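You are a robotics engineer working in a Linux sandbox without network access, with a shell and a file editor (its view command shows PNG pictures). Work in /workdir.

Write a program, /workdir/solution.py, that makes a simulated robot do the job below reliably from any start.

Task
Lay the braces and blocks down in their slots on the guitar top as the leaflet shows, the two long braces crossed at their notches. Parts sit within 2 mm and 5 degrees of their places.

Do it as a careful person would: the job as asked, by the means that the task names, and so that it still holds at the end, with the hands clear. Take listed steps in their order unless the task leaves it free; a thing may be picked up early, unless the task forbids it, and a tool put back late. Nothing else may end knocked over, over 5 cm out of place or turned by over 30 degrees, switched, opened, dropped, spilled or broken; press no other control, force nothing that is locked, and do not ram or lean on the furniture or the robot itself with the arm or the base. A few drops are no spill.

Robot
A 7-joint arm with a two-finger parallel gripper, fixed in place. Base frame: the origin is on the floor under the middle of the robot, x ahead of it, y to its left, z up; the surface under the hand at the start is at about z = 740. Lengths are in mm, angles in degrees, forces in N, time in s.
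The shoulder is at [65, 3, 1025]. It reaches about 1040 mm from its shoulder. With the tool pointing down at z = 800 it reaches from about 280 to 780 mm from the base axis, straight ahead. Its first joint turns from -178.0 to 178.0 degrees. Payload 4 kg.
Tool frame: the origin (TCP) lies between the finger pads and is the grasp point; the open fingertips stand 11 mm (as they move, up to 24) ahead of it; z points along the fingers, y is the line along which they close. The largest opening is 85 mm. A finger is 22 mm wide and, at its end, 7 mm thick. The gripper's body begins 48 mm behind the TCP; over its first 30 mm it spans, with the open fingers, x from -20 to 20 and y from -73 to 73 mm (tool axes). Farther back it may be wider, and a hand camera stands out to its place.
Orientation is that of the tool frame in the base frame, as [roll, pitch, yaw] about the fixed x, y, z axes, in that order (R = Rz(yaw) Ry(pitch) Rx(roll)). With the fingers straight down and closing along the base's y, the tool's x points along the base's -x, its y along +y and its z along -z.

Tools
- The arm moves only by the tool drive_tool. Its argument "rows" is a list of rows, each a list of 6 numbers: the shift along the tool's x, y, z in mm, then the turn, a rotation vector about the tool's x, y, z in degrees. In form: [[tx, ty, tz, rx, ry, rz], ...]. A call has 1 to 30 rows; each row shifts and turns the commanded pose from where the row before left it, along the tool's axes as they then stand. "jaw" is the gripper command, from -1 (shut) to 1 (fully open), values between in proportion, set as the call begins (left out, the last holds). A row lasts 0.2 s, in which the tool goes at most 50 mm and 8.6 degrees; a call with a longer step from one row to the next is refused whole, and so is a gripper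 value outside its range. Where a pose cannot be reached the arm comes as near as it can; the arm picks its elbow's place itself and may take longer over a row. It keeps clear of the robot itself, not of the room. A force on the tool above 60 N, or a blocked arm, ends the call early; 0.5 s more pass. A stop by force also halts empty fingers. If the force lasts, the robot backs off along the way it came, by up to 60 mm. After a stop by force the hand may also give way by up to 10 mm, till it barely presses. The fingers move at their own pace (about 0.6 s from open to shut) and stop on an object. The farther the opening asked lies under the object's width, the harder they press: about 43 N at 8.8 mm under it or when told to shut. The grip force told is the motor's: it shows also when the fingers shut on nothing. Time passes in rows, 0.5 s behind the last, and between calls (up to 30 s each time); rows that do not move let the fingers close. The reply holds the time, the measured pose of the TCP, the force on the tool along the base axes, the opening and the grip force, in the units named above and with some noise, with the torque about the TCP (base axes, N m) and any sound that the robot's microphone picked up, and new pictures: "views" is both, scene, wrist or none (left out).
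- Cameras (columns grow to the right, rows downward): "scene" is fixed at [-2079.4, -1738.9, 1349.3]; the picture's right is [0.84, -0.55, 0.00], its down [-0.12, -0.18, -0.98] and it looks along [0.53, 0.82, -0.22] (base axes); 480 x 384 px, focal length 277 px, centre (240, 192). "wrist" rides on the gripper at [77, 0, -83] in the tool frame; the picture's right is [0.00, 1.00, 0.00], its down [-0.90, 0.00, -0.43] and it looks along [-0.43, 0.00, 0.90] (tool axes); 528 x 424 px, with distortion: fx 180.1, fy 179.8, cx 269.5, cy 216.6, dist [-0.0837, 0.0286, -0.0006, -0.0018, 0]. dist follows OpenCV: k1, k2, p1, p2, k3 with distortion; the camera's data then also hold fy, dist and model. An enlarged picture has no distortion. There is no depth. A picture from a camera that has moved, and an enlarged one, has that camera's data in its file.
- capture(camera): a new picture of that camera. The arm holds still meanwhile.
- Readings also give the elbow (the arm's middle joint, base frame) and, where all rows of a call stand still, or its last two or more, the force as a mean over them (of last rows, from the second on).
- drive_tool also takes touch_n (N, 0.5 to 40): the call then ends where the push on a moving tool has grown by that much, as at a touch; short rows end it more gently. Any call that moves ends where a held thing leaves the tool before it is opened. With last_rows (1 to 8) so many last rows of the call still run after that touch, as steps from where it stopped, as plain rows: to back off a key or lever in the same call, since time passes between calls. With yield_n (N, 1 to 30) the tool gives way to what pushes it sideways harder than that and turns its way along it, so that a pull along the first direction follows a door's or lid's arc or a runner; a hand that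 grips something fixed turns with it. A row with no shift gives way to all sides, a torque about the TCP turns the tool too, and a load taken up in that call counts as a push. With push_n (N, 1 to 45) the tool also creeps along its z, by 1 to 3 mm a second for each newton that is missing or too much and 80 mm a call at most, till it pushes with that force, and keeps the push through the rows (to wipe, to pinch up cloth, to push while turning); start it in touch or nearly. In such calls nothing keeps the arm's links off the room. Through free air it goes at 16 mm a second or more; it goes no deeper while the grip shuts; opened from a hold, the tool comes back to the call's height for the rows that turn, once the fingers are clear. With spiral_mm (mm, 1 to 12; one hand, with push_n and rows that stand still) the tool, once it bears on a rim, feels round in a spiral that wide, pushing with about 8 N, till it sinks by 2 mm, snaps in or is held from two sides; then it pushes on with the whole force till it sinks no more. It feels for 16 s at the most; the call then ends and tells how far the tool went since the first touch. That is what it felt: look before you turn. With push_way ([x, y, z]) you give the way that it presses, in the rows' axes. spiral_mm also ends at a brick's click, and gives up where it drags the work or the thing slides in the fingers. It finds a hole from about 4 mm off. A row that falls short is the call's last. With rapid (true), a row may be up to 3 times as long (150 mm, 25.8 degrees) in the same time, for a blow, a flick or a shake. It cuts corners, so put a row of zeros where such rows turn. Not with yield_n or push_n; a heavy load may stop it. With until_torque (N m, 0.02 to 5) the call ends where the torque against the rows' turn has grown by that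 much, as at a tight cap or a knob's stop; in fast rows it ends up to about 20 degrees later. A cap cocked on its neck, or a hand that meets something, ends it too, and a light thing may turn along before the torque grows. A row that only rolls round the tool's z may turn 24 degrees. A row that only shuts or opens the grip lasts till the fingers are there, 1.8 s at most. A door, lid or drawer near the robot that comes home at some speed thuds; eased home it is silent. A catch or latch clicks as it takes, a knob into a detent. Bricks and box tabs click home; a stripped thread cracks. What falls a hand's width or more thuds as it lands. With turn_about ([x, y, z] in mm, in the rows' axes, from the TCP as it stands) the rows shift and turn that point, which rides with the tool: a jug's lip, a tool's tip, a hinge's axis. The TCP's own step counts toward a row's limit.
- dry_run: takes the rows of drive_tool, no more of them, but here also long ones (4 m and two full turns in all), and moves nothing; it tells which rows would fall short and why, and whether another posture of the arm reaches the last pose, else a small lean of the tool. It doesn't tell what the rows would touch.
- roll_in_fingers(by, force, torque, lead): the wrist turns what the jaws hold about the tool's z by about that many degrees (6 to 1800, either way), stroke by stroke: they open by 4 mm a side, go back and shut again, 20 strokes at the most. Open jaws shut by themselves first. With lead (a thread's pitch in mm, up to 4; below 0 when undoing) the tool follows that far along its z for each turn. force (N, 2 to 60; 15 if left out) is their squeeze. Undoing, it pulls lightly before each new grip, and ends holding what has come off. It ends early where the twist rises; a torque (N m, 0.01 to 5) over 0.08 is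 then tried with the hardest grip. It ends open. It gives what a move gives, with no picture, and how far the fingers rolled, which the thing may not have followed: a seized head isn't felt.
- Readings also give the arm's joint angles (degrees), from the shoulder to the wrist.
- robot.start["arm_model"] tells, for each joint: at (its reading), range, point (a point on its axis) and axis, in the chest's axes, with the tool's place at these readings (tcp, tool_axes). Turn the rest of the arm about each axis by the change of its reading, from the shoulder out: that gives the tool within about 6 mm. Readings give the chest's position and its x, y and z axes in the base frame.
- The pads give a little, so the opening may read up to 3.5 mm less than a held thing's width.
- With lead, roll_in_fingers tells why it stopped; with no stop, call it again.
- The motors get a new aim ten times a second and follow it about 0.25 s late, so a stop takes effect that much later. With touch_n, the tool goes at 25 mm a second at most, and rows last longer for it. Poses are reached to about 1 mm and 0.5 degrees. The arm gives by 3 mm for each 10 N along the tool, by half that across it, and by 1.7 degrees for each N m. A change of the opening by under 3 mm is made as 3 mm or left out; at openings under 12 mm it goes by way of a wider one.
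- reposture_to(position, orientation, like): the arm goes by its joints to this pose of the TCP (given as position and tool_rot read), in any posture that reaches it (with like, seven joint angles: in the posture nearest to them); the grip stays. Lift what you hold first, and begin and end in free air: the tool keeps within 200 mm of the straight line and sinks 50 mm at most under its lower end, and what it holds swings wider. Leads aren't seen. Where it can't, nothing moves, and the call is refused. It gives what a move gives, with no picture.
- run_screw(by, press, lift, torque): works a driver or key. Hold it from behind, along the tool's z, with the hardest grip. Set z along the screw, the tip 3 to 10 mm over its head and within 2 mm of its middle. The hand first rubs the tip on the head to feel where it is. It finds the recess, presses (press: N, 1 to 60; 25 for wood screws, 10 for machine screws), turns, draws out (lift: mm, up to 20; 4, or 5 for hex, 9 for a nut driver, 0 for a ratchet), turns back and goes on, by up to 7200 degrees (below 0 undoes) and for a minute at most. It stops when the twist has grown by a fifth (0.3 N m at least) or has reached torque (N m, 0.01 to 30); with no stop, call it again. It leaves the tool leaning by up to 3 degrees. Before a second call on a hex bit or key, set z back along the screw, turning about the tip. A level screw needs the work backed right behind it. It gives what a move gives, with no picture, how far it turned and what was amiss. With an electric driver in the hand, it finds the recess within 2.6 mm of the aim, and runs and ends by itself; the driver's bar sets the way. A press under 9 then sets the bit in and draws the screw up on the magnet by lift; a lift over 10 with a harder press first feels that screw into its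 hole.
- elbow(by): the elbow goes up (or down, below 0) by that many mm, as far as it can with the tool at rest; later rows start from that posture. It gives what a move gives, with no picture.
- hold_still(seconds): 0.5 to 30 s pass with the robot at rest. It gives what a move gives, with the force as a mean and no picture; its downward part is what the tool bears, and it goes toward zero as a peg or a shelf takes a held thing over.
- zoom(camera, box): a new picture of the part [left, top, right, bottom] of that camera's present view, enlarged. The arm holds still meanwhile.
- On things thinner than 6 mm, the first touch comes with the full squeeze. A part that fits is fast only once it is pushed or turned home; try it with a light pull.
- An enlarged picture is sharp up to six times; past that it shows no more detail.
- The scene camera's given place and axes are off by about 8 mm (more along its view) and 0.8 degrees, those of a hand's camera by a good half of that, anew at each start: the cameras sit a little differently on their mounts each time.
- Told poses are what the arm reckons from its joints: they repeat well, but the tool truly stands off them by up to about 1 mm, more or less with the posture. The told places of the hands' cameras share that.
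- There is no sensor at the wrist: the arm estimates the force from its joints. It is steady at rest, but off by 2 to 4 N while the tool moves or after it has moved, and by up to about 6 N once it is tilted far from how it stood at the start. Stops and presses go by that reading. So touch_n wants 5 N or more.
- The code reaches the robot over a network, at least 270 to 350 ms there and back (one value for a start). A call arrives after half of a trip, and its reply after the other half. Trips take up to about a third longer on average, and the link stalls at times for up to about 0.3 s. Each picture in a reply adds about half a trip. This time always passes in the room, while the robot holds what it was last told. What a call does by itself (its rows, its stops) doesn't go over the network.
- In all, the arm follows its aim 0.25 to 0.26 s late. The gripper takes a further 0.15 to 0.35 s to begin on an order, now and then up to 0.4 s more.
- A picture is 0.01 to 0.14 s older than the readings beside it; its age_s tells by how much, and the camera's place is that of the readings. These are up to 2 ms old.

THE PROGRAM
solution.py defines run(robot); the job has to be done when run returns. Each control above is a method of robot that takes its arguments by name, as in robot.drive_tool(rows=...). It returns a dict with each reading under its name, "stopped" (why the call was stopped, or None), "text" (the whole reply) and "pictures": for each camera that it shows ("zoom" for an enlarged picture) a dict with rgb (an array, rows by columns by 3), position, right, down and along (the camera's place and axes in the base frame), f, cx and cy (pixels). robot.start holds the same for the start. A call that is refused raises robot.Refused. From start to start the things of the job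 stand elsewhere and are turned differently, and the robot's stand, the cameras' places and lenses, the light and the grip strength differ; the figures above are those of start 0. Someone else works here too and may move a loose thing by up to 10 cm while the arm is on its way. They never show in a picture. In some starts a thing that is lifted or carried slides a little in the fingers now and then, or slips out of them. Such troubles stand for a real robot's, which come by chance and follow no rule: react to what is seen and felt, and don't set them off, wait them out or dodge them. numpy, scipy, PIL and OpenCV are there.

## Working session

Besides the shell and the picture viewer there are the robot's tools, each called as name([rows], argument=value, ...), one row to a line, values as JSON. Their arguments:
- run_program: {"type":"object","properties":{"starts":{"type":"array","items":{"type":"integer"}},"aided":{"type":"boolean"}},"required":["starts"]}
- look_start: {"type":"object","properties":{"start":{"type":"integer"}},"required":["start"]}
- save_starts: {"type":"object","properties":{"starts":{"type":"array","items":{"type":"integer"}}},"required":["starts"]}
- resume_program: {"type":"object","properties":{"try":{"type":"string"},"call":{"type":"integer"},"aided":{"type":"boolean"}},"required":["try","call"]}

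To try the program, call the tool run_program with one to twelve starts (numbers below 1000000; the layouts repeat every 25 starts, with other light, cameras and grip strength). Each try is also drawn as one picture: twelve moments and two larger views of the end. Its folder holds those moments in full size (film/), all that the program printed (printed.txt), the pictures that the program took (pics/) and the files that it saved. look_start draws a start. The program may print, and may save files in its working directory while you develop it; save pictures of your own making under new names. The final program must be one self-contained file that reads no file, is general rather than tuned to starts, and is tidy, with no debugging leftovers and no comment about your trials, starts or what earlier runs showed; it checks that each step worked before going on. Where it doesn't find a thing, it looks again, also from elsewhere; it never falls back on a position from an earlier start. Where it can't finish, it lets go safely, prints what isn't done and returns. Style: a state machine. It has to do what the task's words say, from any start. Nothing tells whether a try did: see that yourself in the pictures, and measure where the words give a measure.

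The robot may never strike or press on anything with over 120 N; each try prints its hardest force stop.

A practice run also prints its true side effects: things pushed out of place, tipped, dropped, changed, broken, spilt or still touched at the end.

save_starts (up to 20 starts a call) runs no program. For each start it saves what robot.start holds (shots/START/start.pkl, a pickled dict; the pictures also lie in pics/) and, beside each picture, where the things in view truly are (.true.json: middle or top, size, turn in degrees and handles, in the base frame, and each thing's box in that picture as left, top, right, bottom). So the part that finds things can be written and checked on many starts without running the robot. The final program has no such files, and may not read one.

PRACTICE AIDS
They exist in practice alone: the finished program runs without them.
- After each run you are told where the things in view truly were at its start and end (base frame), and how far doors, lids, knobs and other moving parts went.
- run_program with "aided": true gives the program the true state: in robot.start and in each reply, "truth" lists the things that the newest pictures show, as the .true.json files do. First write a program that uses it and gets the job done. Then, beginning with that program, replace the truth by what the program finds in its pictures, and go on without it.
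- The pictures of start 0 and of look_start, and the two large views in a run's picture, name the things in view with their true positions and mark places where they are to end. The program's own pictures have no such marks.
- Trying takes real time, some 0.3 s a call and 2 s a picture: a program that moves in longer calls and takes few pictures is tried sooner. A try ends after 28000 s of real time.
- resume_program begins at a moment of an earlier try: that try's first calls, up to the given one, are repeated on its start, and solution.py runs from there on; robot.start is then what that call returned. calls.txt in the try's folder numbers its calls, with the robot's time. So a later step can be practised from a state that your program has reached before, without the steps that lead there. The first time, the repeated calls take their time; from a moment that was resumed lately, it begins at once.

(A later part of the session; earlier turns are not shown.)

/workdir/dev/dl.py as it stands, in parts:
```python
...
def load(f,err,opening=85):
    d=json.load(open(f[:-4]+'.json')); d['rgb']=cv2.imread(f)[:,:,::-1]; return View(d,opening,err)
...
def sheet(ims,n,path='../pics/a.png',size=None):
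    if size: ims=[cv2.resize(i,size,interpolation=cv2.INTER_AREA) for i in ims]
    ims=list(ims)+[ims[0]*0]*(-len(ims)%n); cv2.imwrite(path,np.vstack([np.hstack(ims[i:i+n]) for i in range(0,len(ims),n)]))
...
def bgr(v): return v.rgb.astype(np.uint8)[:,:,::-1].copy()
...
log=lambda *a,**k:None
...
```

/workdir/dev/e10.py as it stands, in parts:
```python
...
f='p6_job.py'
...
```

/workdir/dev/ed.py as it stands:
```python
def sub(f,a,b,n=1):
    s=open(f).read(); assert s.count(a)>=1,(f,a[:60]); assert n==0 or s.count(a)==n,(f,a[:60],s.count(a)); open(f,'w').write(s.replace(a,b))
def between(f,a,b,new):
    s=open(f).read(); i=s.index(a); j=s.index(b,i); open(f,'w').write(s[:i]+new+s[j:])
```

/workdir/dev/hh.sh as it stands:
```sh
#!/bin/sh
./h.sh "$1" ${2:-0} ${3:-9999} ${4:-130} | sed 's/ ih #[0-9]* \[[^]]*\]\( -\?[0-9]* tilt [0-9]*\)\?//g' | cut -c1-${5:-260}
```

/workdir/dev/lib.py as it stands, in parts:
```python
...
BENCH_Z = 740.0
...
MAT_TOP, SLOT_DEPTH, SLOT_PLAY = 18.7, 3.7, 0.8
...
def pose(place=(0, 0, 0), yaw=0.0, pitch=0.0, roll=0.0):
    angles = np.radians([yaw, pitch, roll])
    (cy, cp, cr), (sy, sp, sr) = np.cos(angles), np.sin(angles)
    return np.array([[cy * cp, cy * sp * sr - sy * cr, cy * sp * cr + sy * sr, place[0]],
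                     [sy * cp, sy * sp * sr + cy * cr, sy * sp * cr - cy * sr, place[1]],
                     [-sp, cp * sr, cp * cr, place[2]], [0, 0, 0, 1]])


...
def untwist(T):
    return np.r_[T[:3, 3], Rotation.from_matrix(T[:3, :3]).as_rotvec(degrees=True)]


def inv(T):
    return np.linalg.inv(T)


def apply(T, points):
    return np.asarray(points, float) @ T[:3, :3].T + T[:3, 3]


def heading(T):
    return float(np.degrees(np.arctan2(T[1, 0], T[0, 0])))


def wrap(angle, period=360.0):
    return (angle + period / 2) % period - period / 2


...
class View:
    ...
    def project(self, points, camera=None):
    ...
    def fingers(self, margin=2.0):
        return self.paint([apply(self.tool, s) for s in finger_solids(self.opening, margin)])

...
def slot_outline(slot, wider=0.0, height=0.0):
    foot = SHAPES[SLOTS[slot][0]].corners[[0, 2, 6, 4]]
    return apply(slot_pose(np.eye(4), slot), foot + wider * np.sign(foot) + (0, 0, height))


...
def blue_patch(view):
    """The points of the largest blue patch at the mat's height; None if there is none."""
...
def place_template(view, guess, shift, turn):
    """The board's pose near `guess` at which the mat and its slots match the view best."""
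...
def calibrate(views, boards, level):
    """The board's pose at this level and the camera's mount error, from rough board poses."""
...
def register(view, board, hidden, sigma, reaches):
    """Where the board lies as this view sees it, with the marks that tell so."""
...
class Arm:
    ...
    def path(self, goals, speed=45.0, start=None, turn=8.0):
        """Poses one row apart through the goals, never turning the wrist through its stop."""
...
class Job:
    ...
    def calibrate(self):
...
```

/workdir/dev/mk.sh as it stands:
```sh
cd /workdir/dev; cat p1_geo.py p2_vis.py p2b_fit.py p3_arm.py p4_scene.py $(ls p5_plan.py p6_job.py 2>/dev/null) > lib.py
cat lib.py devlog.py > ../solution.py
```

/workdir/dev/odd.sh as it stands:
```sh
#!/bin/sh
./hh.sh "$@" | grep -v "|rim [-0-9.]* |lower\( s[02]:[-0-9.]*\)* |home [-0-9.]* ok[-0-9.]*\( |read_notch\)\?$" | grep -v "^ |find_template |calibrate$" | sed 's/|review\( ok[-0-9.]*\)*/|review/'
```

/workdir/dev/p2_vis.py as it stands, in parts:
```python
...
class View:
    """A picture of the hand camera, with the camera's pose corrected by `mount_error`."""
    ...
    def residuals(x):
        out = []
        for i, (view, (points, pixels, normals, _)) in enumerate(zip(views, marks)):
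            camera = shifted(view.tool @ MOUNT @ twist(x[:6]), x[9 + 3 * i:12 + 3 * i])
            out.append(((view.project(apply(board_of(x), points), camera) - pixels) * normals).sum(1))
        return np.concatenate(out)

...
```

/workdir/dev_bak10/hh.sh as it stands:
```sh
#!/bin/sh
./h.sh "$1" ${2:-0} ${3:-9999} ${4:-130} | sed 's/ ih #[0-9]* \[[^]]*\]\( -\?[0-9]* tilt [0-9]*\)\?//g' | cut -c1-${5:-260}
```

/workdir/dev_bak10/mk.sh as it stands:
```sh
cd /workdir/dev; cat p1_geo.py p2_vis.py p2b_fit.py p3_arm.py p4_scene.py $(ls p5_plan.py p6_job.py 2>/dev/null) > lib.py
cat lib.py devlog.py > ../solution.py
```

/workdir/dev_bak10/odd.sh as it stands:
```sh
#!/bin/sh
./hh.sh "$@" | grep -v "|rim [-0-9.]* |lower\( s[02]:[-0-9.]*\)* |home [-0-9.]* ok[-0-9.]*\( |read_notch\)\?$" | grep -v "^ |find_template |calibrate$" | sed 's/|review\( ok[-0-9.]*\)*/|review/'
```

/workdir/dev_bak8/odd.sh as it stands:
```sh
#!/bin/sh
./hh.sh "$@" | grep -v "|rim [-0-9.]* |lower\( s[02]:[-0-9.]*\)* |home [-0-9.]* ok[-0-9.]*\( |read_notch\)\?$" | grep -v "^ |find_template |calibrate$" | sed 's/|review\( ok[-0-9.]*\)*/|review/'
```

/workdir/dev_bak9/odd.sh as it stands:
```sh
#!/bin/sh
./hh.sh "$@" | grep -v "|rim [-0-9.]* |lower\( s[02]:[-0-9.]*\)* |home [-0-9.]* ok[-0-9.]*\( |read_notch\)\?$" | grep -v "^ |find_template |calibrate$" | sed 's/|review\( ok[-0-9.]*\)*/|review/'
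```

```bash
cd /workdir/dev; for s in 75 101 102 103 104 105 106 107 108 109 110; do echo "== $s"; ./odd.sh 065_start$s | grep -v "^[0-9]* level\|^[0-9]* notch\|found 16" | cut -c1-260; done
```

```text
== 75
65 SLOT 0 flat strip cost 0.5 [28, 16, 6, 0] lay [-0. 6. 0] look 1.0 #2 grip 0.0
106 examined [flat strip, [0, 0, 1], [-25, -49, -0]] #3
193 SLOT 2 bridge plate cost 2.9 [34, 22, 0, 0] lay [0. -0. 0] look 0.99 #12 grip 22.0 |lower 2.8 |home 0.1 ok-0.3
589 SLOT 11 tone bar cost 0.1 [20, 8, 0, 0] lay [0. 0. -0] look 1.0 #48 grip 7.9
607 TROUBLE stopped in row 12: the held thing left the tool |survey
639 found 5 [tone b 1.00] #50
649 examined [tone bar, [0, -1, -0], [2, 2, -3]] #51 |stand_up look 1.0 #52 grip 8.8 |set_down -0.7 |stand_up |make_room |push look 1.0 #53 0.3
705 examined [tone bar, [0, -1, -0], [-4, -3, 0]] #54 |stand_up look 1.0 #55 grip 12.8 |set_down -0.4
738 examined [tone bar, [0, -1, -0], [-1, 0, -0]] #56 |stand_up |push look 1.0 #57 0.2 round #58 strays [tone , 10644, 1.0, tone , 10
776 clear tone bar [117. 218. 12. -0. 6. -179] [21. 9. 0. 0] look 1.0 #59 |feel_ground grip 7.9 |set_down -0.4
810 examined [tone bar, [0, 0, 1], [-1, 0, -0]] #60 |review
932 SLOT 13 long upper brace cost 2.5 [21, 9, 0, 0] lay [180. -0. -0] look 1.0 #72 grip 8.8 |cross p4.3 |lower s0:1.4 s0:-0.1 |home 0.0 ok1.2
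1025 SLOT 15 neck block cost 3.5 [40, 28, 18, 0] lay [180. 18. 0] look 0.99 #80 grip 27.9 |rim -0.3 |lower s0:2.5 s0:0.2 |home -0.0 ok-1.3 |review check [0.41 0.64 0.34] 1.0 wrong 0 60 slot 4 end 3.8 5 ok0.0 ok0.3 ok1.9 ok-0.1 ok0.8 o
== 101
125 SLOT 1 square cleat cost 0.6 [29, 17, 0, 0] lay [180. 0. 0] look 0.99 #6 grip 16.8 |rim -0.2 |lower s0:1.4 s0:0.3 |home 0.1 ok-1.0 round #10 strays [squar, 2385, 0.91, squar, 24
179 clear square cleat [-62. -163. 16. -12. -6. 45] [29. 17. 0. 0] |home 0.1 ok-0.9 |review
225 SLOT 2 bridge plate cost 3.0 [34, 22, 0, 0] lay [180. -0. 0] look 0.89 #13 grip 22.0 |lower 3.4 |home -0.0 ok-0.3
354 SLOT 5 short brace cost 0.2 [19, 7, 0, 0] lay [180. -0. -0] look 0.99 #25 grip 0.0
378 examined [thick brace, [-0. , 0.01, 1. ], [-4, 54, 2], short brace, [0, 0, 1], [-62, 23, -0]] #26
603 SLOT 10 tone bar cost 0.2 [20, 8, 0, 0] lay [-0. 0. 0] look 1.0 #48 grip 8.1 |rim -0.4 |lower s0:2.0 s0:0.4 |home 0.4 ok0.1 |make_room look 1.0 #52 grip 8.8 |set_down -0.2 |make_room |push look 1.0 #53 0.0
700 examined [tone bar, [0, 0, 1], [0, -7, -0]] #54
793 SLOT 13 long upper brace cost 1.7 [21, 9, 0, 0] lay [0. -0. 0] look 1.0 #65 grip 9.2
812 TROUBLE stopped in row 6: the held thing left the tool |survey
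846 found 3 [long l 1.00] #67
858 examined [long lower brace, [0, 0, 1], [-1, 0, -0]] #68 |read_notch
864 SLOT 13 long upper brace cost 1.7 [21, 9, 0, 0] lay [-0. -0. -0] look 1.0 #70 grip 9.2 |cross p8.0 p7.5 p4.4 |lower s0:1.9 s0:0.1 |home 0.2 ok0.8
969 SLOT 15 neck block cost 1.6 [40, 28, 12, 0] lay [180. 12. 0] look 1.0 #78 grip 27.9 |rim 5.1 4.5 |lift_off |rim -0.3 |lower s0:1.3 s0:0.4 |home 0.1 ok-1.2 |review
== 102
162 SLOT 2 bridge plate cost 3.0 [34, 22, 0, 0] lay [180. -0. 0] look 0.95 #10 grip 22.1 |lower 2.4 |home 0.0 ok-0.2
288 SLOT 5 short brace cost 0.1 [19, 7, 0, 0] lay [180. -0. 0] look 1.0 #22 grip 6.8
305 TROUBLE stopped in row 7: the held thing left the tool |survey
336 found 11 [short 1.00] #24
344 examined [short brace, [0, 0, 1], [1, 1, -0]] #25
708 SLOT 13 long upper brace cost 1.9 [21, 9, 0, 0] lay [0. -0. -0] look 1.0 #60 grip 8.8 |cross p5.4 |lower s0:1.5 s0:0.0 |home -0.0 ok0.9
760 SLOT 14 tail block cost 0.1 [27, 15, 0, 0] lay [180. 0. 0] look 0.99 #64 grip 14.8 |rim -0.3 |lower s0:1.1 s0:0.4 |home 0.2 ok-1.5 |make_room look 0.99 #68 grip 55.1 |set_down -0.3
835 SLOT 15 neck block cost 0.6 [40, 28, 0, 0] lay [180. -0. 0] look 0.99 #69 grip 28.1 |rim -0.2 |lower s0:1.8 s0:0.3 |home 0.1 ok-1.4 |review check [-1.13 -0.73 -0.16] 1.0 wrong 5 64 slot 4 end 5.7 5 ok-0.2 ok0.3 ok0.2 ok0.1 ok0.5 
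== 103
 |find_template |calibrate |find_template |calibrate |find_template |calibrate
190 SLOT 1 square cleat cost 0.7 [29, 17, 0, 0] lay [-90. -0. -0] look 1.0 #6 grip 16.6 |rim -0.5 |lower s0:1.3 s0:1.1 |home 0.3 ok-1.2 round #10 strays [squar, 3244, 0.89, squar, 32
246 clear square cleat [-63. -162. 16. 14. 7. 45] [29. 17. 0. 0] |home 0.1 ok-0.9 |review
291 SLOT 2 bridge plate cost 2.9 [34, 22, 0, 0] lay [180. -0. -0] look 0.99 #13 grip 21.8 |lower 2.5 |home 0.0 ok-0.4
788 SLOT 13 long upper brace cost 1.9 [21, 9, 0, 0] lay [-0. 0. 0] look 1.0 #59 grip 8.9 |cross p4.9 |lower s0:1.6 s0:0.1 |home 0.2 ok-0.4
884 SLOT 15 neck block cost 3.6 [40, 28, 18, 0] lay [-180. 18. -0] look 1.0 #67 grip 28.1 |rim -0.5 |lower s0:0.8 s0:0.3 |home 0.2 ok-1.0 |review |finish
== 104
212 SLOT 2 bridge plate cost 2.9 [34, 22, 0, 0] lay [0. -0. 0] look 0.98 #12 grip 22.1 |lower 3.7 |home 0.2 ok0.5
556 SLOT 10 tone bar cost 0.6 [20, 8, 0, 0] lay [180. 0. 0] look 1.0 #44 grip 7.9 |rim -0.3 |lower s0:1.3 s0:0.5 |home 0.0 ok0.2 |make_room look 1.0 #48 grip 7.9 |set_down -0.4
671 SLOT 12 long lower brace cost 4.0 [21, 9, 0, 0] lay [180. -0. -0] look 0.99 #54 grip 8.9 |rim -4.0 |lift_off |rim 2.2 -2.1 |lift_off |rim 2.2 1.1 |lower s0:1.5 s0:-0.3 |home 0.1 ok1.3 |read_notch
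746 SLOT 13 long upper brace cost 2.7 [21, 9, 0, 0] lay [-180. -0. 0] look 1.0 #61 grip 8.9 |cross p5.0 |lower s0:1.6 s0:0.5 |home 0.3 ok-0.5
832 SLOT 15 neck block cost 1.8 [40, 28, 12, 0] lay [180. 12. 0] look 0.99 #69 grip 28.1 |rim -0.3 |lower s0:1.1 s0:0.1 |home 0.3 ok-1.1 |review check [-0.08 0.05 0.71] 0.99 wrong 17 102 slot 5 end 4.1 5 ok1.2 ok1.2 ok1.1 ok0.6 
== 105
166 SLOT 2 bridge plate cost 2.8 [34, 22, 0, 0] lay [-0. -0. -0] look 0.87 #10 grip 22.0 |lower 3.2 |home 0.3 ok0.4
204 SLOT 3 short brace cost 0.5 [19, 7, 0, 0] lay [180. 0. -0] look 0.99 #14 grip 6.7 |rim -0.6 |lower s0:1.9 s0:0.1 |home 0.5 check [-1.07 -0.09 0.42] 1.0 wrong 72 1135 slot 3 end 2.7 2 round #18 strays [short, 1627, 0.95, short, 16
262 clear short brace [-52. 105. 16. 2. 4. -90] [19. 7. 0. 0] |home 2.9 2.8 3.1 2.8 round #19 strays [short, 1674, 0.94, short, 16
310 clear short brace [-52. 108. 17. 4. -4. 90] [19. 7. 0. 0] look 1.0 #20 |feel_ground grip 6.7 |set_down -0.7
345 examined [short brace, [0, 0, 1], [0, 0, -0]] #21 |review
675 SLOT 10 tone bar cost 0.0 [20, 8, 0, 0] lay [180. -0. 0] look 1.0 #51 grip 8.1 |rim -0.5 |lower s0:3.5 s2:1.6 s0:0.4 |home 0.6 ok-0.1 |make_room look 1.0 #55 grip 8.1 |set_down -1.0
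857 SLOT 13 long upper brace cost 2.0 [21, 9, 0, 0] lay [0. 0. -0] look 0.99 #66 grip 8.7 |cross p5.2 |lower s0:1.9 s0:0.1 |home 0.3 ok-1.6
958 SLOT 15 neck block cost 3.5 [40, 28, 18, 0] lay [180. 18. 0] look 1.0 #74 grip 28.1 |rim -1.0 |lower s0:1.2 s0:0.0 |home 0.5 ok-0.6 |review check [0.45 0.56 0.04] 0.99 wrong 0 60 slot 4 end 2.8 5 ok-0.2 ok0.4 ok0.4 ok0.9 ok0.3 o
== 106
66 SLOT 0 flat strip cost 4.1 [28, 16, 10, 0] move [-0. 10. 0] look 1.0 #2 grip 16.0 |set_down 0.0
194 SLOT 2 bridge plate cost 2.9 [34, 22, 0, 0] lay [0. -0. 0] look 0.99 #11 grip 21.8 |lower 3.4 |home 0.2 ok-0.3
363 SLOT 6 short brace cost 0.3 [19, 7, 0, 0] lay [180. -0. -0] look 1.0 #27 grip 6.6
381 TROUBLE stopped in row 16: the held thing left the tool |survey
411 found 9 [] #29 |search round #31 strays [short, 6030, 1.0, short, 603
455 clear short brace [94. -19. 22. -80. -36. 38] [58. 46. 0. 0] look 1.0 #32 |feel_ground grip 46.0 |set_down 0.2
491 examined [short brace, [0, 1, -0], [0, 0, -0]] #33 |review check [-0.05 0. -0.05] 1.0 wrong 0 64 slot 4 end 2.4 5 ok-0.3
513 SLOT 6 short brace cost 0.3 [19, 7, 0, 0] lay [180. -0. -0] look 0.99 #35 grip 6.6 |rim -0.2 |lower s0:2.2 s0:0.2 |home -0.1 ok-0.4 |make_room look 1.0 #39 grip 6.6 |set_down -0.5
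584 SLOT 7 short brace cost 0.7 [19, 7, 0, 0] lay [180. -0. 0] look 1.0 #40 grip 6.6 |rim -0.3 |lower s0:1.7 s0:0.4 |home -0.3 ok-1.0 |stand_up look 0.99 #44 grip 46.0 |set_down 1.2
668 examined [short brace, [0, 0, 1], [1, -3, -0]] #45
668 SLOT 8 short brace cost 0.1 [19, 7, 0, 0] lay [180. 0. 0] look 1.0 #46 grip 6.6
685 TROUBLE stopped in row 15: the held thing left the tool |survey
717 found 7 [] #48 |search round #50 strays [short, 4857, 1.0, short, 481
760 clear short brace [103. -102. 22. 21. -116. -116] [58. 46. 0. 0] look 1.0 #51 |feel_ground grip 46.0 |set_down 0.1
797 examined [short brace, [0, 1, -0], [-1, -1, -0]] #52 |review |stand_up look 0.99 #54 grip 46.0 |set_down 0.4
866 examined [short brace, [0, 0, 1], [-1, -3, -0]] #55
1089 SLOT 13 long upper brace cost 2.2 [21, 9, 0, 0] lay [0. -0. 0] look 1.0 #78 grip 9.0 |cross p4.8 |lower s0:3.5 s2:2.5 s0:2.2 s2:2.2 s4:0.1 |home 0.1 ok0.6
1203 SLOT 15 neck block cost 0.1 [40, 28, 0, 0] lay [-180. -0. 0] look 1.0 #86 grip 28.1
1222 TROUBLE stopped in row 28: the held thing left the tool |survey
1254 found 1 [neck b 1.00] #88
1261 examined [neck block, [0, 0, 1], [0, 0, -0]] #89
1261 SLOT 15 neck block cost 0.3 [40, 28, 0, 0] lay [180. -0. -0] look 0.99 #90 grip 28.1 |rim 3.0 -1.9 |lift_off |rim 3.5 -0.8 |lower s0:3.7 s2:3.9 s4:3.9 s5:3.6 s6:3.7 |lift_off |rim -0.5 |lower s0:3.6 s2:3.7 s4:3.6 s5:3.3 s6:3.4 |lift_off |set_down 3.8
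1402 SLOT 15 neck block cost 0.2 [40, 28, 0, 0] lay [180. -0. 0] look 0.99 #95 grip 28.1 |rim -0.4 |lower s0:0.9 s0:0.2 |home 0.1 ok-0.8 |review check [0.48 0.22 0.2 ] 1.0 wrong 0 66 slot 4 end 3.7 5 ok0.1 ok1.0 ok-0.2 ok0.8 ok0.9 ok
== 107
111 SLOT 0 flat strip cost 0.1 [28, 16, 0, 0] lay [0. -0. 0] look 1.0 #3 grip 16.1
126 TROUBLE stopped in row 12: the held thing left the tool |survey
158 found 15 [] #5 |search round #7 strays [flat , 13079, 1.0, flat , 13
202 clear flat strip [-7. 222. 12. -0. 1. -177] [20. 16. 0. -4] look 1.0 #8 |feel_ground grip 16.1 |set_down 0.1
238 examined [flat strip, [0, 0, 1], [0, -2, -0]] #9 |review
352 SLOT 2 bridge plate cost 3.0 [34, 22, 0, 0] lay [180. -0. -0] look 0.94 #19 grip 22.0 |lower 3.0 |home -0.2 ok-0.5
833 SLOT 13 long upper brace cost 2.1 [21, 9, 0, 0] lay [0. -0. 0] look 1.0 #65 grip 8.7 |cross p5.6 |lower s0:3.0 s2:2.9 s4:1.6 s0:0.3 |home -0.2 ok-0.4
942 SLOT 15 neck block cost 3.5 [40, 28, 18, 0] lay [-180. 18. -0] look 0.99 #73 grip 27.9 |rim -0.2 |lower s0:1.5 s0:0.2 |home 0.1 ok-1.4 |review |fin
== 108
265 SLOT 2 bridge plate cost 3.0 [34, 22, 0, 0] lay [180. -0. 0] look 0.98 #13 grip 22.0 |lower 2.5 |home 0.1 ok-0.3
357 SLOT 4 short brace cost 0.7 [19, 7, 0, 0] lay [180. -0. 0] look 0.99 #21 grip 6.8 |rim 1.3 -4.3 |lift_off |set_down 24.9
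392 TROUBLE nothing was felt |survey
428 found 12 [short 0.00] #24
438 examined [short brace, [0, 1, -0], [0, 0, -0]] #25
583 SLOT 7 short brace cost 2.1 [19, 7, 12, 0] lay [0. 12. -0] look 1.0 #38 grip 6.8 |rim -0.4 |lower s0:1.5 s0:0.4 |home -0.2 ok-1.0 |stand_up look 0.98 #42 grip 46.1 |set_down 0.7
681 examined [short brace, [0, 0, 1], [-1, -4, -0]] #43
925 SLOT 13 long upper brace cost 2.7 [21, 9, 0, 0] lay [180. 0. 0] look 1.0 #66 grip 9.2 |cross p4.9 |lower s0:2.1 s0:-0.1 |home 0.3 ok0.4
973 SLOT 14 tail block cost 0.0 [27, 15, 0, 0] lay [-180. -0. 0] look 0.99 #70 grip 14.8 |rim -3.9 |lift_off |rim 3.2 1.8 |lift_off |rim -1.8 |lift_off |set_down
1020 TROUBLE stopped in row 5: the held thing left the tool |survey
1055 found 2 [tail b 0.00] #75
1065 examined [tail block, [0, -1, 0], [0, 0, -0]] #76 |stand_up look 0.99 #77 grip 61.9 |set_down -0.1
1115 examined [tail block, [0, 0, 1], [-1, 0, -0]] #78
1159 SLOT 15 neck block cost 0.6 [40, 28, 0, 0] lay [180. -0. -0] look 0.99 #83 grip 28.1 |rim -0.1 |lower s0:1.3 s0:-0.1 |home 0.1 ok-1.4 |review check [-1.05 -0.48 -0.16] 1.0 wrong 1 57 slot 4 end 3.6 5 ok1.9 ok0.1 ok0.8 ok0.1 ok0.
== 109
163 SLOT 2 bridge plate cost 2.9 [34, 22, 0, 0] lay [-180. -0. -0] look 0.97 #10 grip 22.0 |lower 2.9 |home -0.1 ok-0.8
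200 SLOT 3 short brace cost 0.3 [19, 7, 0, 0] lay [180. -0. 0] look 0.99 #14 grip 7.2
218 TROUBLE stopped in row 16: the held thing left the tool |survey
249 found 12 [] #16 |search round #18 strays [short, 4367, 0.99, short, 42
292 clear short brace [-30. -103. 19. 1. 1. 21] [19. 7. 0. 0] look 1.0 #19 |feel_ground grip 6.8 |set_down -0.2
323 examined [short brace, [0, 0, 1], [0, 0, -0]] #20 |review
526 SLOT 7 short brace cost 5.4 [19, 7, 18, 0] lay [-0. 18. 0] look 1.0 #38 grip 6.8 |rim -0.2 |lower s0:1.3 s0:0.2 |home -0.1 check [-0.17 -0.59 0.68] 0.5 wrong 1786 2083 slot 7 end 4.5 2 round #42 strays [short, 5643, 1.0, short, 564
582 clear short brace [-111. -67. 22. -37. -105. 105] [58. 46. 0. 0] look 1.0 #43 |feel_ground grip 46.0 |set_down 0.3
618 examined [short brace, [0, 1, -0], [0, 0, -0]] #44 |review check [-0.43 0.29 -0.26] 1.0 wrong 0 61 slot 4 end 2.6 5 ok0.6 ok0.0 ok-0.8
648 SLOT 7 short brace cost 7.3 [19, 7, 24, 0] lay [-0. 24. 0] look 1.0 #47 grip 6.8 |rim -0.3 |lower s0:1.4 s0:0.3 |home -0.4 ok-2.5 |stand_up look 0.98 #51 grip 46.0 |set_down 0.0
736 examined [short brace, [0, 0, 1], [1, -4, -0]] #52
736 SLOT 8 short brace cost 0.1 [19, 7, 0, 0] lay [180. -0. -0] look 0.99 #53 grip 0.0
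756 examined [short brace, [0, 0, 1], [3, -62, 0]] #54
756 SLOT 8 short brace cost 0.1 [19, 7, 0, 0] lay [180. -0. 0] look 0.99 #55 grip 6.8
772 TROUBLE stopped in row 14: the held thing left the tool |survey
803 found 7 [] #57 |search round #59 strays [short, 4416, 0.99, short, 44
845 clear short brace [-10. -140. 22. -90. -5. 5] [58. 46. 0. 0] look 1.0 #60 |feel_ground grip 46.0 |set_down -0.2
880 examined [short brace, [0, 1, -0], [0, -1, -0]] #61 |review check [-0.47 0.32 -0.28] 1.0 wrong 0 61 slot 4 end 2.6 5 ok0.5 ok-0.0 ok0.5 ok-0.8 |stand_up look 0.98 #64 grip 46.0 |set_down -0.0
952 examined [short brace, [0, 0, 1], [2, -4, -0]] #65
1035 SLOT 10 tone bar cost 10.6 [20, 8, -12, 0] lay [0. -12. 0] look 1.0 #74 grip 8.0 |rim -0.3 |lower s0:1.5 s0:0.7 |home -0.3 ok0.0 |make_room look 1.0 #78 grip 8.5 |set_down -0.7
1195 SLOT 13 long upper brace cost 2.3 [21, 9, 0, 0] lay [-0. -0. -0] look 1.0 #89 grip 9.2 |cross p4.5 |lower s0:1.5 s0:0.1 |home -0.1 ok0.1
1306 SLOT 15 neck block cost 0.1 [40, 28, 0, 0] lay [0. -0. 0] look 0.99 #99 grip 28.0 |rim -0.1 |lower s0:1.3 s0:0.1 |home 0.1 ok-1.1 |review |finish
== 110
152 SLOT 1 square cleat cost 0.9 [29, 17, 0, 0] lay [-90. 0. -0] look 1.0 #7 grip 0.0
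178 examined [square cleat, [0, 0, 1], [80, -17, -0]] #8 |make_room look 1.0 #9 grip 17.2 |set_down -1.0
206 SLOT 1 square cleat cost 0.9 [29, 17, 0, 0] lay [-90. -0. 0] look 1.0 #10 grip 16.7
219 TROUBLE stopped in row 4: the held thing left the tool |survey
252 found 15 [square 1.00] #12
265 examined [square cleat, [0, 0, 1], [0, 0, -0]] #13
265 SLOT 1 square cleat cost 0.9 [29, 17, 0, 0] lay [-90. 0. -0] look 1.0 #14 grip 16.7 |rim -0.4 |lower 1.9 |home 0.3 ok-0.6
307 SLOT 2 bridge plate cost 2.9 [34, 22, 0, 0] lay [-0. -0. -0] look 0.91 #18 grip 22.0
324 TROUBLE stopped in row 12: the held thing left the tool |survey
354 found 13 [] #20 |search round #22 strays [bridg, 13173, 0.95, bridg, 1
397 clear bridge plate [-25. 30. 19. -0. 0. 6] [34. 22. 0. 0] look 1.0 #23 |feel_ground grip 22.0 |set_down 0.0
430 examined [bridge plate, [0, 0, 1], [-1, 1, -0]] #24 |review
454 SLOT 2 bridge plate cost 2.7 [34, 22, 0, 0] lay [-180. -0. 0] look 0.99 #26 |feel_ground grip 22.0 |lower 3.5 |home -0.1 ok-0.4
590 SLOT 5 short brace cost 0.3 [19, 7, 0, 0] lay [-0. -0. -0] look 1.0 #38 grip 6.8 |rim 2.1 -2.8 |lift_off |rim -1.2 |lift_off |set_down 2.5
642 examined [short brace, [0, 0, 1], [0, -1, -0]] #42
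958 SLOT 12 long lower brace cost 1.4 [21, 9, 0, 0] lay [-180. -0. 0] look 1.0 #73 grip 8.8 |rim -0.5 |lower s0:1.7 s0:0.3 |home -0.0 check [1.41 1.46 0.05] 1.0 wrong 0 1383 slot 12 end 3.3 2
1000 SLOT 13 long upper brace cost 2.8 [21, 9, 0, 0] lay [180. -0. -0] look 0.96 #77 grip 8.8 |cross p6.7 p6.4 p5.1 |lower s0:1.5 s0:0.2 |home -0.1 ok2.2
1100 SLOT 15 neck block cost 0.2 [40, 28, 0, 0] lay [-180. -0. 0] look 0.99 #85 grip 27.9 |rim 3.8 -1.7 |lift_off |rim 3.3 2.2 |lift_off |rim 0.3 |lower s0:1.0 s0:0.8 |home 0.1 ok-1.4 |review check [-0.21 -1.13 -0.14] 0.97 wrong 0 644 slot 0 end 2.5 5 ok-0.1 o
```

```bash
cd /workdir/dev && head -12 ../runs/065_start103/log.txt; sed -n 1,50p ../runs/065_start103/calls.txt | cut -c1-170; sed -n 120,250p p2_vis.py
```

```text
   0.0 state find_template 
  10.4 state calibrate 
  29.8 state find_template 
  39.5 state calibrate 
  59.3 state find_template 
  69.1 state calibrate 
 103.0 level 739.4640427603078 [-3.05 -2.37 17.42 -0.11 -0.04  0.07] 
 103.0 state survey 
 126.6 found 16 []  #1
 126.6 state choose 
 126.6 state select 
 126.6 SLOT 0 flat strip cost 0.5 [28, 16, 0, 0] lay  [ 0.  0. -0.] 
1 2.3 s drive_tool
2 10.4 s reposture_to
3 10.7 s zoom
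4 13.2 s drive_tool
5 13.5 s zoom
6 17.9 s drive_tool
7 18.2 s zoom
8 21.6 s drive_tool
9 21.9 s zoom
10 26.1 s drive_tool
11 26.4 s zoom
12 29.8 s drive_tool
13 30.1 s zoom
14 33.1 s drive_tool
15 39.5 s reposture_to
16 40.0 s zoom
17 42.4 s drive_tool
18 42.9 s zoom
19 47.3 s drive_tool
20 47.7 s zoom
21 51.0 s drive_tool
22 51.4 s zoom
23 55.6 s drive_tool
24 56.0 s zoom
25 59.3 s drive_tool
26 59.7 s zoom
27 62.8 s drive_tool
28 69.1 s reposture_to
29 69.5 s zoom
30 73.4 s drive_tool
31 73.8 s zoom
32 78.1 s drive_tool
33 78.5 s zoom
34 81.8 s drive_tool
35 82.2 s zoom
36 86.3 s drive_tool
37 86.6 s zoom
38 90.0 s drive_tool
39 90.4 s zoom
40 95.5 s drive_tool
41 99.1 s drive_tool
42 101.0 s drive_tool
43 103.0 s drive_tool
44 105.9 s drive_tool
45 106.2 s zoom
46 108.9 s drive_tool
47 109.3 s zoom
48 111.4 s drive_tool
49 111.9 s zoom
50 114.6 s drive_tool
        offset = steps[best] + 0.5 * np.clip(0.5 * (a - c) / np.minimum(a - 2 * b + c, -1e-6), -1, 1)
        return offset, np.where(rated[rows, best] > 0, b, 0)


# ------------------------------------------------------------------ the template in a picture
def slot_pose(board, slot):
    _, x, y, angle = SLOTS[slot]
    return board @ pose((x, y, SLOT_FLOOR), angle)


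def slot_outline(slot, wider=0.0, height=0.0):
    foot = SHAPES[SLOTS[slot][0]].corners[[0, 2, 6, 4]]
    return apply(slot_pose(np.eye(4), slot), foot + wider * np.sign(foot) + (0, 0, height))


def slot_rims():
    """Points on the slots' rims in the board frame, with direction and outward normal."""
    rows = []
    for slot, (kind, *_) in enumerate(SLOTS):
        T, half = slot_pose(np.eye(4), slot), SHAPES[kind].size[:2] / 2 + SLOT_PLAY
        for axis, sign in itertools.product((0, 1), (-1, 1)):
            out, along, span = sign * np.eye(3)[axis], np.eye(3)[1 - axis], half[1 - axis] - 2
            for t in np.linspace(-span, span, max(4, int(span * 0.7))):
                if kind not in (LOWER, UPPER) or axis == 0 or abs(t - NOTCH_AT) > 9:
                    point = apply(T, out * half[axis] + along * t + (0, 0, SLOT_DEPTH))
                    rows.append(np.r_[point, T[:3, :3] @ along, T[:3, :3] @ out])
    return np.split(np.array(rows), 3, axis=1)


RIM, RIM_ALONG, RIM_OUT = slot_rims()
MAT_POLYGON = np.array([(x, y, MAT_TOP) for y, x in MAT_OUTLINE]
                       + [(-x, y, MAT_TOP) for y, x in MAT_OUTLINE[-2:0:-1]])
MAT_BOUTS = [MAT_POLYGON[MAT_POLYGON[:, 1] <= 55], MAT_POLYGON[MAT_POLYGON[:, 1] >= 55]]
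BOARD_BOX = corners((-BOARD_HALF[0], BOARD_SHIFT - BOARD_HALF[1], 0),
                    (BOARD_HALF[0], BOARD_SHIFT + BOARD_HALF[1], BOARD_TOP))


def rim_marks(view, board, hidden, reach):
    """The floors' borders that the view shows: board points, found pixels, normals, share found."""
    far_wall = ((apply(inv(board), view.eye) - RIM) * RIM_OUT).sum(1) < 0
    points = RIM - np.outer(far_wall, (0, 0, SLOT_DEPTH))
    turn = board[:3, :3].T
    pixels, normals, zoom = view.edge_frames(apply(board, points), RIM_ALONG @ turn, RIM_OUT @ turn)
    seen = view.inside(pixels, 6) & ~view.lookup(hidden, pixels)
    seen &= (view.eye[2] - board[2, 3]) > 0.45 * np.linalg.norm(apply(board, points) - view.eye, axis=1)
    points, pixels, normals, zoom = points[seen], pixels[seen], normals[seen], zoom[seen]
    if len(points) < 10:
        return points[:0], pixels[:0], normals[:0], 0.0
    offset, steep = view.find_edges(view.yellow, pixels, normals, np.maximum(reach * zoom, 1.5))
    pixels = pixels + normals * offset[:, None]
    beyond = pixels + normals * np.maximum(2.5, 1.2 * zoom)[:, None]
    good = (steep > max(3.0, 0.3 * np.median(steep))) & (view.sample(view.yellow, beyond) < 0)
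    return points[good], pixels[good], normals[good], float(good.mean())


def blue_patch(view):
    """The points of the largest blue patch at the mat's height; None if there is none."""
    fingers = view.fingers(4)
    blue = (view.blueness > 0.05) & (view.brightness > 35) & ~fingers
    blue = cv2.morphologyEx(blue.astype(np.uint8), cv2.MORPH_OPEN, np.ones((3, 3), np.uint8))
    blue = cv2.morphologyEx(blue, cv2.MORPH_CLOSE, np.ones((15, 15), np.uint8))
    best = None
    for outline in cv2.findContours(blue, cv2.RETR_EXTERNAL, cv2.CHAIN_APPROX_NONE)[0]:
        points = view.onto_level(outline[:, 0], BENCH_Z + MAT_TOP)[:, :2].astype(np.float32)
        area = cv2.contourArea(points)
        if 15e3 < area < 140e3 and np.hypot(*points.mean(0)) < 950 and (best is None or area > best[0]):
            best = area, points
    return None if best is None else best[1]


def place_template(view, guess, shift, turn):
    """The board's pose near `guess` at which the mat and its slots match the view best."""
    grid = np.stack(np.meshgrid(np.arange(-280, 281, 2.0), np.arange(-280, 281, 2.0), indexing="ij"), -1)
    pixels = view.project(apply(guess, np.dstack([grid, np.full(grid.shape[:2], MAT_TOP)])))
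    known = view.inside(pixels) & ~view.lookup(view.fingers(4), pixels)
    seen = np.where(known, np.clip(view.sample(view.blueness, pixels) / 0.08, -1, 1), 0).astype(np.float32)
    edge, best = int(shift / 2), (-np.inf, None)
    for angle in turn:
        T, model = pose(yaw=angle), np.zeros(seen.shape, np.float32)
        polygons = [(MAT_POLYGON * (1.15, 1.1, 1), -1.0), (MAT_POLYGON, 0.5)]
        polygons += [(slot_outline(slot), -2.0) for slot in range(len(SLOTS))]
        for points, value in polygons:
            cv2.fillPoly(model, [np.rint((apply(T, points)[:, 1::-1] + 280) * 8).astype(np.int32)],
                         value, cv2.LINE_8, 4)
        match = cv2.matchTemplate(cv2.copyMakeBorder(seen, *[edge] * 4, cv2.BORDER_CONSTANT), model, cv2.TM_CCORR)
        _, score, _, (col, row) = cv2.minMaxLoc(match)
        if score > best[0]:
            best = score, guess @ pose((2.0 * (row - edge), 2.0 * (col - edge), 0), angle)
    return best[1]


def calibrate(views, boards, level):
    """The board's pose at this level and the camera's mount error, from rough board poses."""
    marks = []
    for view, board in zip(views, boards):
        view.correct(np.zeros(6))
        marks.append(register(view, board, view.fingers(6), (8, 8, 10, 1, 1, 2), (4, 3, 2, 1))[1])
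    x = np.zeros(9 + 3 * len(views))

    def board_of(x):
        return boards[0] @ pose((x[6], x[7], level - boards[0][2, 3]), x[8])

    def residuals(x):
        out = []
        for i, (view, (points, pixels, normals, _)) in enumerate(zip(views, marks)):
            camera = shifted(view.tool @ MOUNT @ twist(x[:6]), x[9 + 3 * i:12 + 3 * i])
            out.append(((view.project(apply(board_of(x), points), camera) - pixels) * normals).sum(1))
        return np.concatenate(out)

    sigma = [10] * 3 + [1] * 3 + [30, 30, 5] + [0.08] * 3 * len(views)
    for scale in (10.0, 2.0, 0.6):
        x = solve(residuals, x, sigma, scale=scale, rounds=3)
    for view in views:
        view.correct(x[:6])
    good = min(m[3] for m in marks) > 0.6 and np.median(np.abs(residuals(x))) < 0.6
    return (board_of(x), x[:6]) if good else None


def register(view, board, hidden, sigma, reaches):
    """Where the board lies as this view sees it, with the marks that tell so."""
    x, marks = np.zeros(6), None
    pivot = pose(view.onto_level(view.centre, board[2, 3] + MAT_TOP)[0])
    local = inv(pivot) @ board
    for reach in reaches:
        marks = points, pixels, normals, _ = rim_marks(view, moved(pivot, x) @ local, hidden, reach)
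        if len(points) >= 10:
            x = solve(lambda y: ((view.project(apply(moved(pivot, y) @ local, points)) - pixels)
                                 * normals).sum(1), x, sigma, scale=0.6 * reach, rounds=3)
    return moved(pivot, x) @ local, marks
```

```bash
cd /workdir/dev && ls ../runs/065_start103/pics | head -44 | tr '\n' ' '; grep -h " level " ../runs/06[045]_start*/log.txt | awk '{$1="";$2="";$3="";print}' | tr -d '[]' | awk '{print $3}' | sort -n | tr '\n' ' '; grep -c "state calibrate" ../runs/0[456]*_start*/log.txt | grep -v ":[01]$"
```

```text
000_scene.json 000_scene.png 000_wrist.json 000_wrist.png 004_zoom.json 004_zoom.png 006_zoom.json 006_zoom.png 009_zoom.json 009_zoom.png 011_zoom.json 011_zoom.png 014_zoom.json 014_zoom.png 016_zoom.json 016_zoom.png 021_zoom.json 021_zoom.png 023_zoom.json 023_zoom.png 026_zoom.json 026_zoom.png 028_zoom.json 028_zoom.png 031_zoom.json 031_zoom.png 033_zoom.json 033_zoom.png 038_zoom.json 038_zoom.png 040_zoom.json 040_zoom.png 043_zoom.json 043_zoom.png 045_zoom.json 045_zoom.png 048_zoom.json 048_zoom.png 050_zoom.json 050_zoom.png 058_zoom.json 058_zoom.png 061_zoom.json 061_zoom.png -9.06 -7.4 -7.2 -5.31 -2.82 -2.45 -2.39 -2.38 -2.38 -1.64 -1.63 0.2 0.32 1.3 1.8 2.1 2.67 2.91 3.23 4.17 4.2 4.35 4.54 4.65 6.54 7.12 7.5 7.56 7.65 7.9 8.45 8.57 9.87 12.33 16.53 17.42 ../runs/065_start103/log.txt:3
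```

```bash
cd /workdir/dev && cat > t88.py <<'E'
from dl import *
fs=sorted(glob.glob('../runs/065_start103/pics/*_zoom.png'))
ims=[]
for a in range(3):
    v=load(fs[6*a],np.zeros(6)); patch=blue_patch(v)
    side=heading(v.tool)+180
    print('side',wrap(side,360))
    guess=pose((*cv2.minAreaRect(patch)[0],BENCH_Z),side)
    board=place_template(v,guess,60,np.arange(-180,180,4.0))
    views=[load(f,np.zeros(6)) for f in fs[6*a+1:6*a+6]]
    boards=[place_template(v,board,24,np.arange(-4,4.1,1.0)) for v in views]
    print(board[:3,3].round(),heading(board),[untwist(inv(board)@b).round()[[0,1,5]].tolist() for b in boards])
    for v,b in zip(views,boards):
        B,m=register(v,b,v.fingers(6),(8,8,10,1,1,2),(4,3,2,1))
        print('   ',untwist(inv(b)@B).round(1),len(m[0]),round(m[3],2))
        if a==0:
            im=bgr(v)
            for s in range(16): cv2.polylines(im,[np.rint(v.project(apply(B,slot_outline(s,SLOT_PLAY,SLOT_DEPTH)))*16).astype(np.int32)],True,(255,0,255),1,cv2.LINE_AA,4)
            ims.append(im)
    r=calibrate(views,boards,BENCH_Z); print(r and r[1].round(2))
sheet(ims,3,size=(528,424))
E
python3 t88.py
```

```text
side -126.48821997033258
[374. 339. 740.] 45.511780029667456 [[-2.0, 2.0, -1.0], [2.0, 4.0, -1.0], [12.0, 10.0, 0.0], [8.0, -2.0, 0.0], [-6.0, 4.0, -1.0]]
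    [-0.2  1.5 16.8  0.   0.1  0.5] 1064 1.0
    [-0.7  4.4 17.1  0.1  0.1  0.5] 906 1.0
    [-6.7 -0.9 14.9  0.4  0.2 -0.4] 354 0.55
    [-8.5  2.1 15.3 -0.2  0.2 -0.4] 583 0.97
    [ 1.   1.6 16.9 -0.1  0.1  0.5] 856 1.0
None
side -126.51590927241227
[375. 339. 740.] 45.484090727587684 [[-2.0, 2.0, -1.0], [0.0, 4.0, -1.0], [10.0, 10.0, 0.0], [6.0, -2.0, 0.0], [-6.0, 6.0, -1.0]]
    [-1.1  1.6 17.1  0.   0.   0.5] 1061 1.0
    [ 0.2  4.5 17.   0.1  0.1  0.5] 909 1.0
    [-6.  -0.6 15.3  0.3  0.2 -0.4] 364 0.62
    [-7.8  2.9 15.6 -0.2  0.2 -0.4] 588 0.97
    [-0.2  0.2 16.6 -0.1  0.1  0.6] 857 1.0
[-2.83 -2.13 16.85 -0.07 -0.09  0.18]
side -81.71824637465636
[387. 343. 740.] 46.28175362534363 [[-14.0, 8.0, -2.0], [-12.0, 12.0, -2.0], [-2.0, 16.0, -1.0], [-4.0, 4.0, -1.0], [-18.0, 12.0, -2.0]]
    [-0.1  2.1 16.9  0.   0.   0.7] 1024 1.0
    [ 1.5  3.2 16.9  0.1  0.1  0.8] 907 1.0
    [-5.1 -0.2 15.9 -0.1 -0.  -0.2] 498 0.87
    [-8.6  3.3 15.2 -0.2  0.1 -0.2] 529 0.96
    [ 1.1  0.8 16.6 -0.1  0.   0.8] 828 1.0
[-3.04 -2.12 16.68 -0.08 -0.05  0.07]
```

View /workdir/pics/a.png

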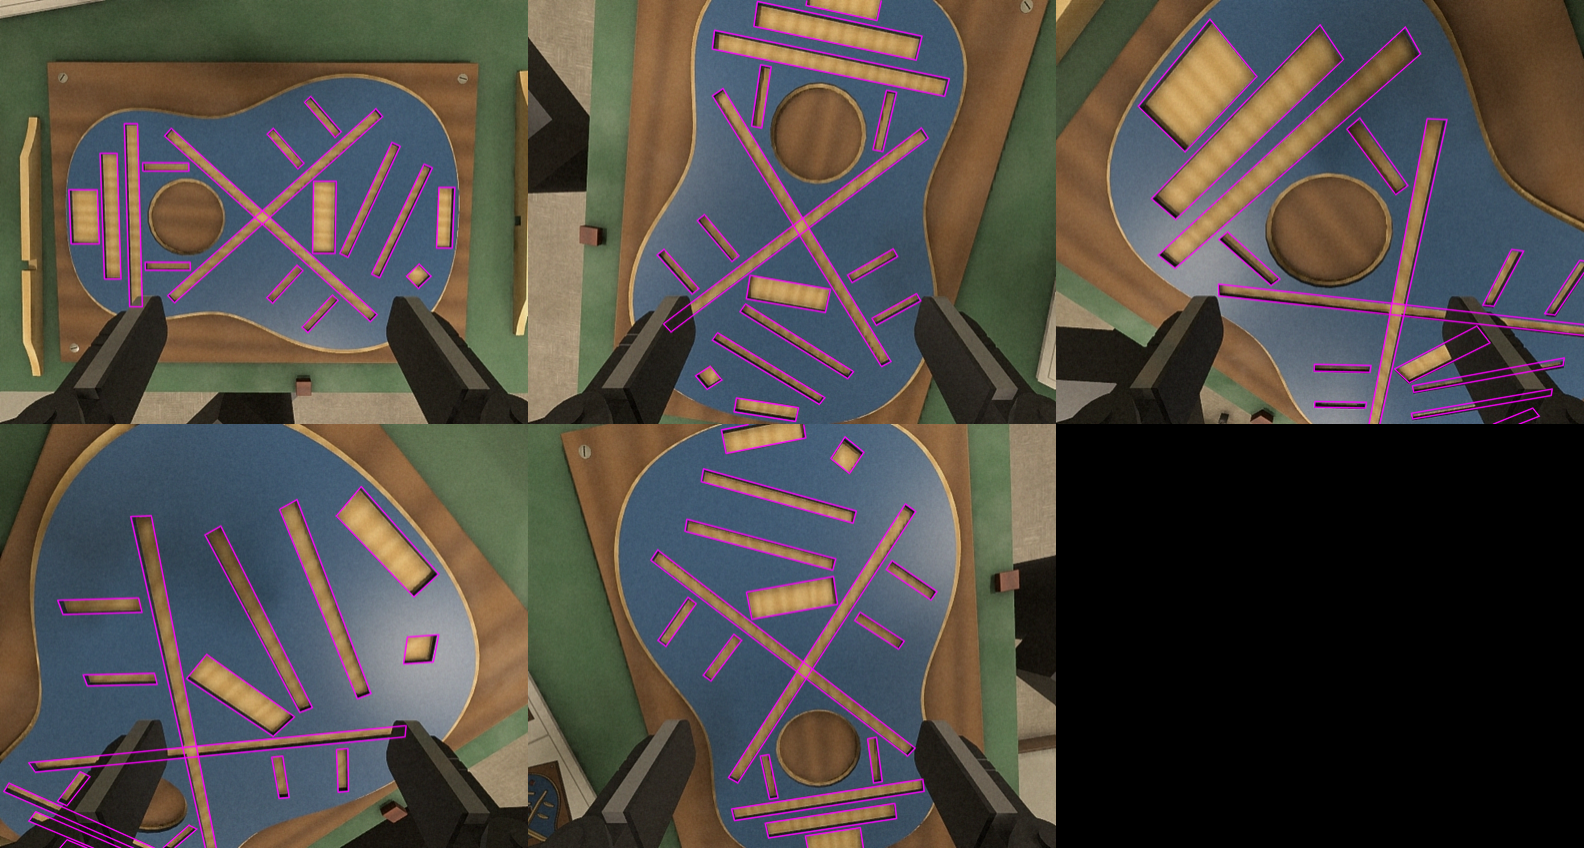

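```bash
cd /workdir/dev && cat > /tmp/e.py <<'E'
import sys; sys.path.insert(0,'/workdir/dev')
from ed import sub
sub('p2_vis.py','''    good = min(m[3] for m in marks) > 0.6 and np.median(np.abs(residuals(x))) < 0.6
''','''    shares = [share for *_, share in marks]
    good = min(shares) > 0.35 and np.median(shares) > 0.6 and np.median(np.abs(residuals(x))) < 0.6
''')
E
python3 /tmp/e.py; sh mk.sh; cat > t89.py <<'E'
from dl import *
import sys
def ld(f,d):
    j=json.load(open(f[:-4]+'.json')); j['rgb']=cv2.imread(f)[:,:,::-1]
    j['position']=np.array(j['position'])-d*np.array(j['along']); return View(j,85,np.zeros(6))
for run,base in (('065_start103',16.7),('065_start100',None),('065_start106',None)):
  fs=sorted(glob.glob(f'../runs/{run}/pics/*_zoom.png'))
  if base is None: base=float(open(f'../runs/{run}/log.txt').read().split('level')[1].split('[')[1].split()[2])
  for want in (-30,-24,-18,base,18,24,30):
    d=want-base
    v=ld(fs[0],d); patch=blue_patch(v)
    guess=pose((*cv2.minAreaRect(patch)[0],BENCH_Z),heading(v.tool)+180)
    board=place_template(v,guess,60,np.arange(-180,180,4.0))
    views=[ld(f,d) for f in fs[1:6]]
    boards=[place_template(v,board,24,np.arange(-4,4.1,1.0)) for v in views]
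    sh=[round(register(v,b,v.fingers(6),(8,8,10,1,1,2),(4,3,2,1))[1][3],2) for v,b in zip(views,boards)]
    r=calibrate(views,boards,BENCH_Z); print(run,want,sh,r and r[1].round(2),r and r[0][:2,3].round(1))
E
python3 t89.py
```

```text
065_start103 -30 [0.53, 0.37, 0.98, 0.27, 1.0] None None
065_start103 -24 [0.48, 0.46, 0.98, 0.33, 1.0] None None
065_start103 -18 [1.0, 1.0, 0.98, 0.97, 1.0] [ -3.05  -1.89 -17.84  -0.07  -0.03   0.05] [368.3 342.2]
065_start103 16.7 [1.0, 1.0, 0.55, 0.97, 1.0] [-3.   -1.86 16.86 -0.06 -0.04  0.06] [368.3 342.2]
065_start103 18 [1.0, 1.0, 0.46, 0.97, 1.0] [-3.060e+00 -1.940e+00  1.814e+01 -8.000e-02 -3.000e-02  1.000e-02] [368.3 342.1]
065_start103 24 [0.42, 0.38, 0.39, 0.32, 1.0] None None
065_start103 30 [0.29, 0.45, 0.36, 0.26, 0.99] None None
065_start100 -30 [0.52, 0.46, 0.99, 0.25, 0.97] None None
065_start100 -24 [0.47, 0.46, 0.98, 0.51, 1.0] None None
065_start100 -18 [1.0, 1.0, 0.99, 0.97, 1.0] [ -2.83  -0.11 -18.4   -0.13   0.41   0.24] [ 413. -298.]
065_start100 6.54 [1.0, 1.0, 0.99, 0.99, 1.0] [-2.85 -0.12  6.13 -0.13  0.41  0.24] [ 413. -298.]
065_start100 18 [1.0, 1.0, 0.99, 0.99, 1.0] [-2.84 -0.12 17.59 -0.13  0.41  0.24] [ 413. -298.]
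065_start100 24 [0.41, 0.43, 0.35, 0.99, 0.78] None None
065_start100 30 [0.33, 0.44, 0.38, 0.32, 0.55] None None
065_start106 -30 [0.53, 0.43, 0.96, 0.25, 1.0] None None
065_start106 -24 [0.48, 0.4, 0.94, 0.33, 1.0] None None
065_start106 -18 [1.0, 1.0, 0.96, 0.99, 1.0] [  0.9    0.19 -18.53   0.02  -0.26  -0.03] [298.  413.4]
065_start106 4.35 [1.0, 1.0, 0.96, 0.99, 1.0] [ 0.91  0.19  3.82  0.02 -0.26 -0.03] [298.  413.4]
065_start106 18 [1.0, 1.0, 0.91, 0.99, 1.0] [ 8.700e-01  1.900e-01  1.746e+01  2.000e-02 -2.500e-01 -1.000e-02] [298.  413.4]
065_start106 24 [0.42, 0.41, 0.41, 0.89, 0.61] None None
065_start106 30 [0.35, 0.44, 0.36, 0.32, 0.57] None None
```

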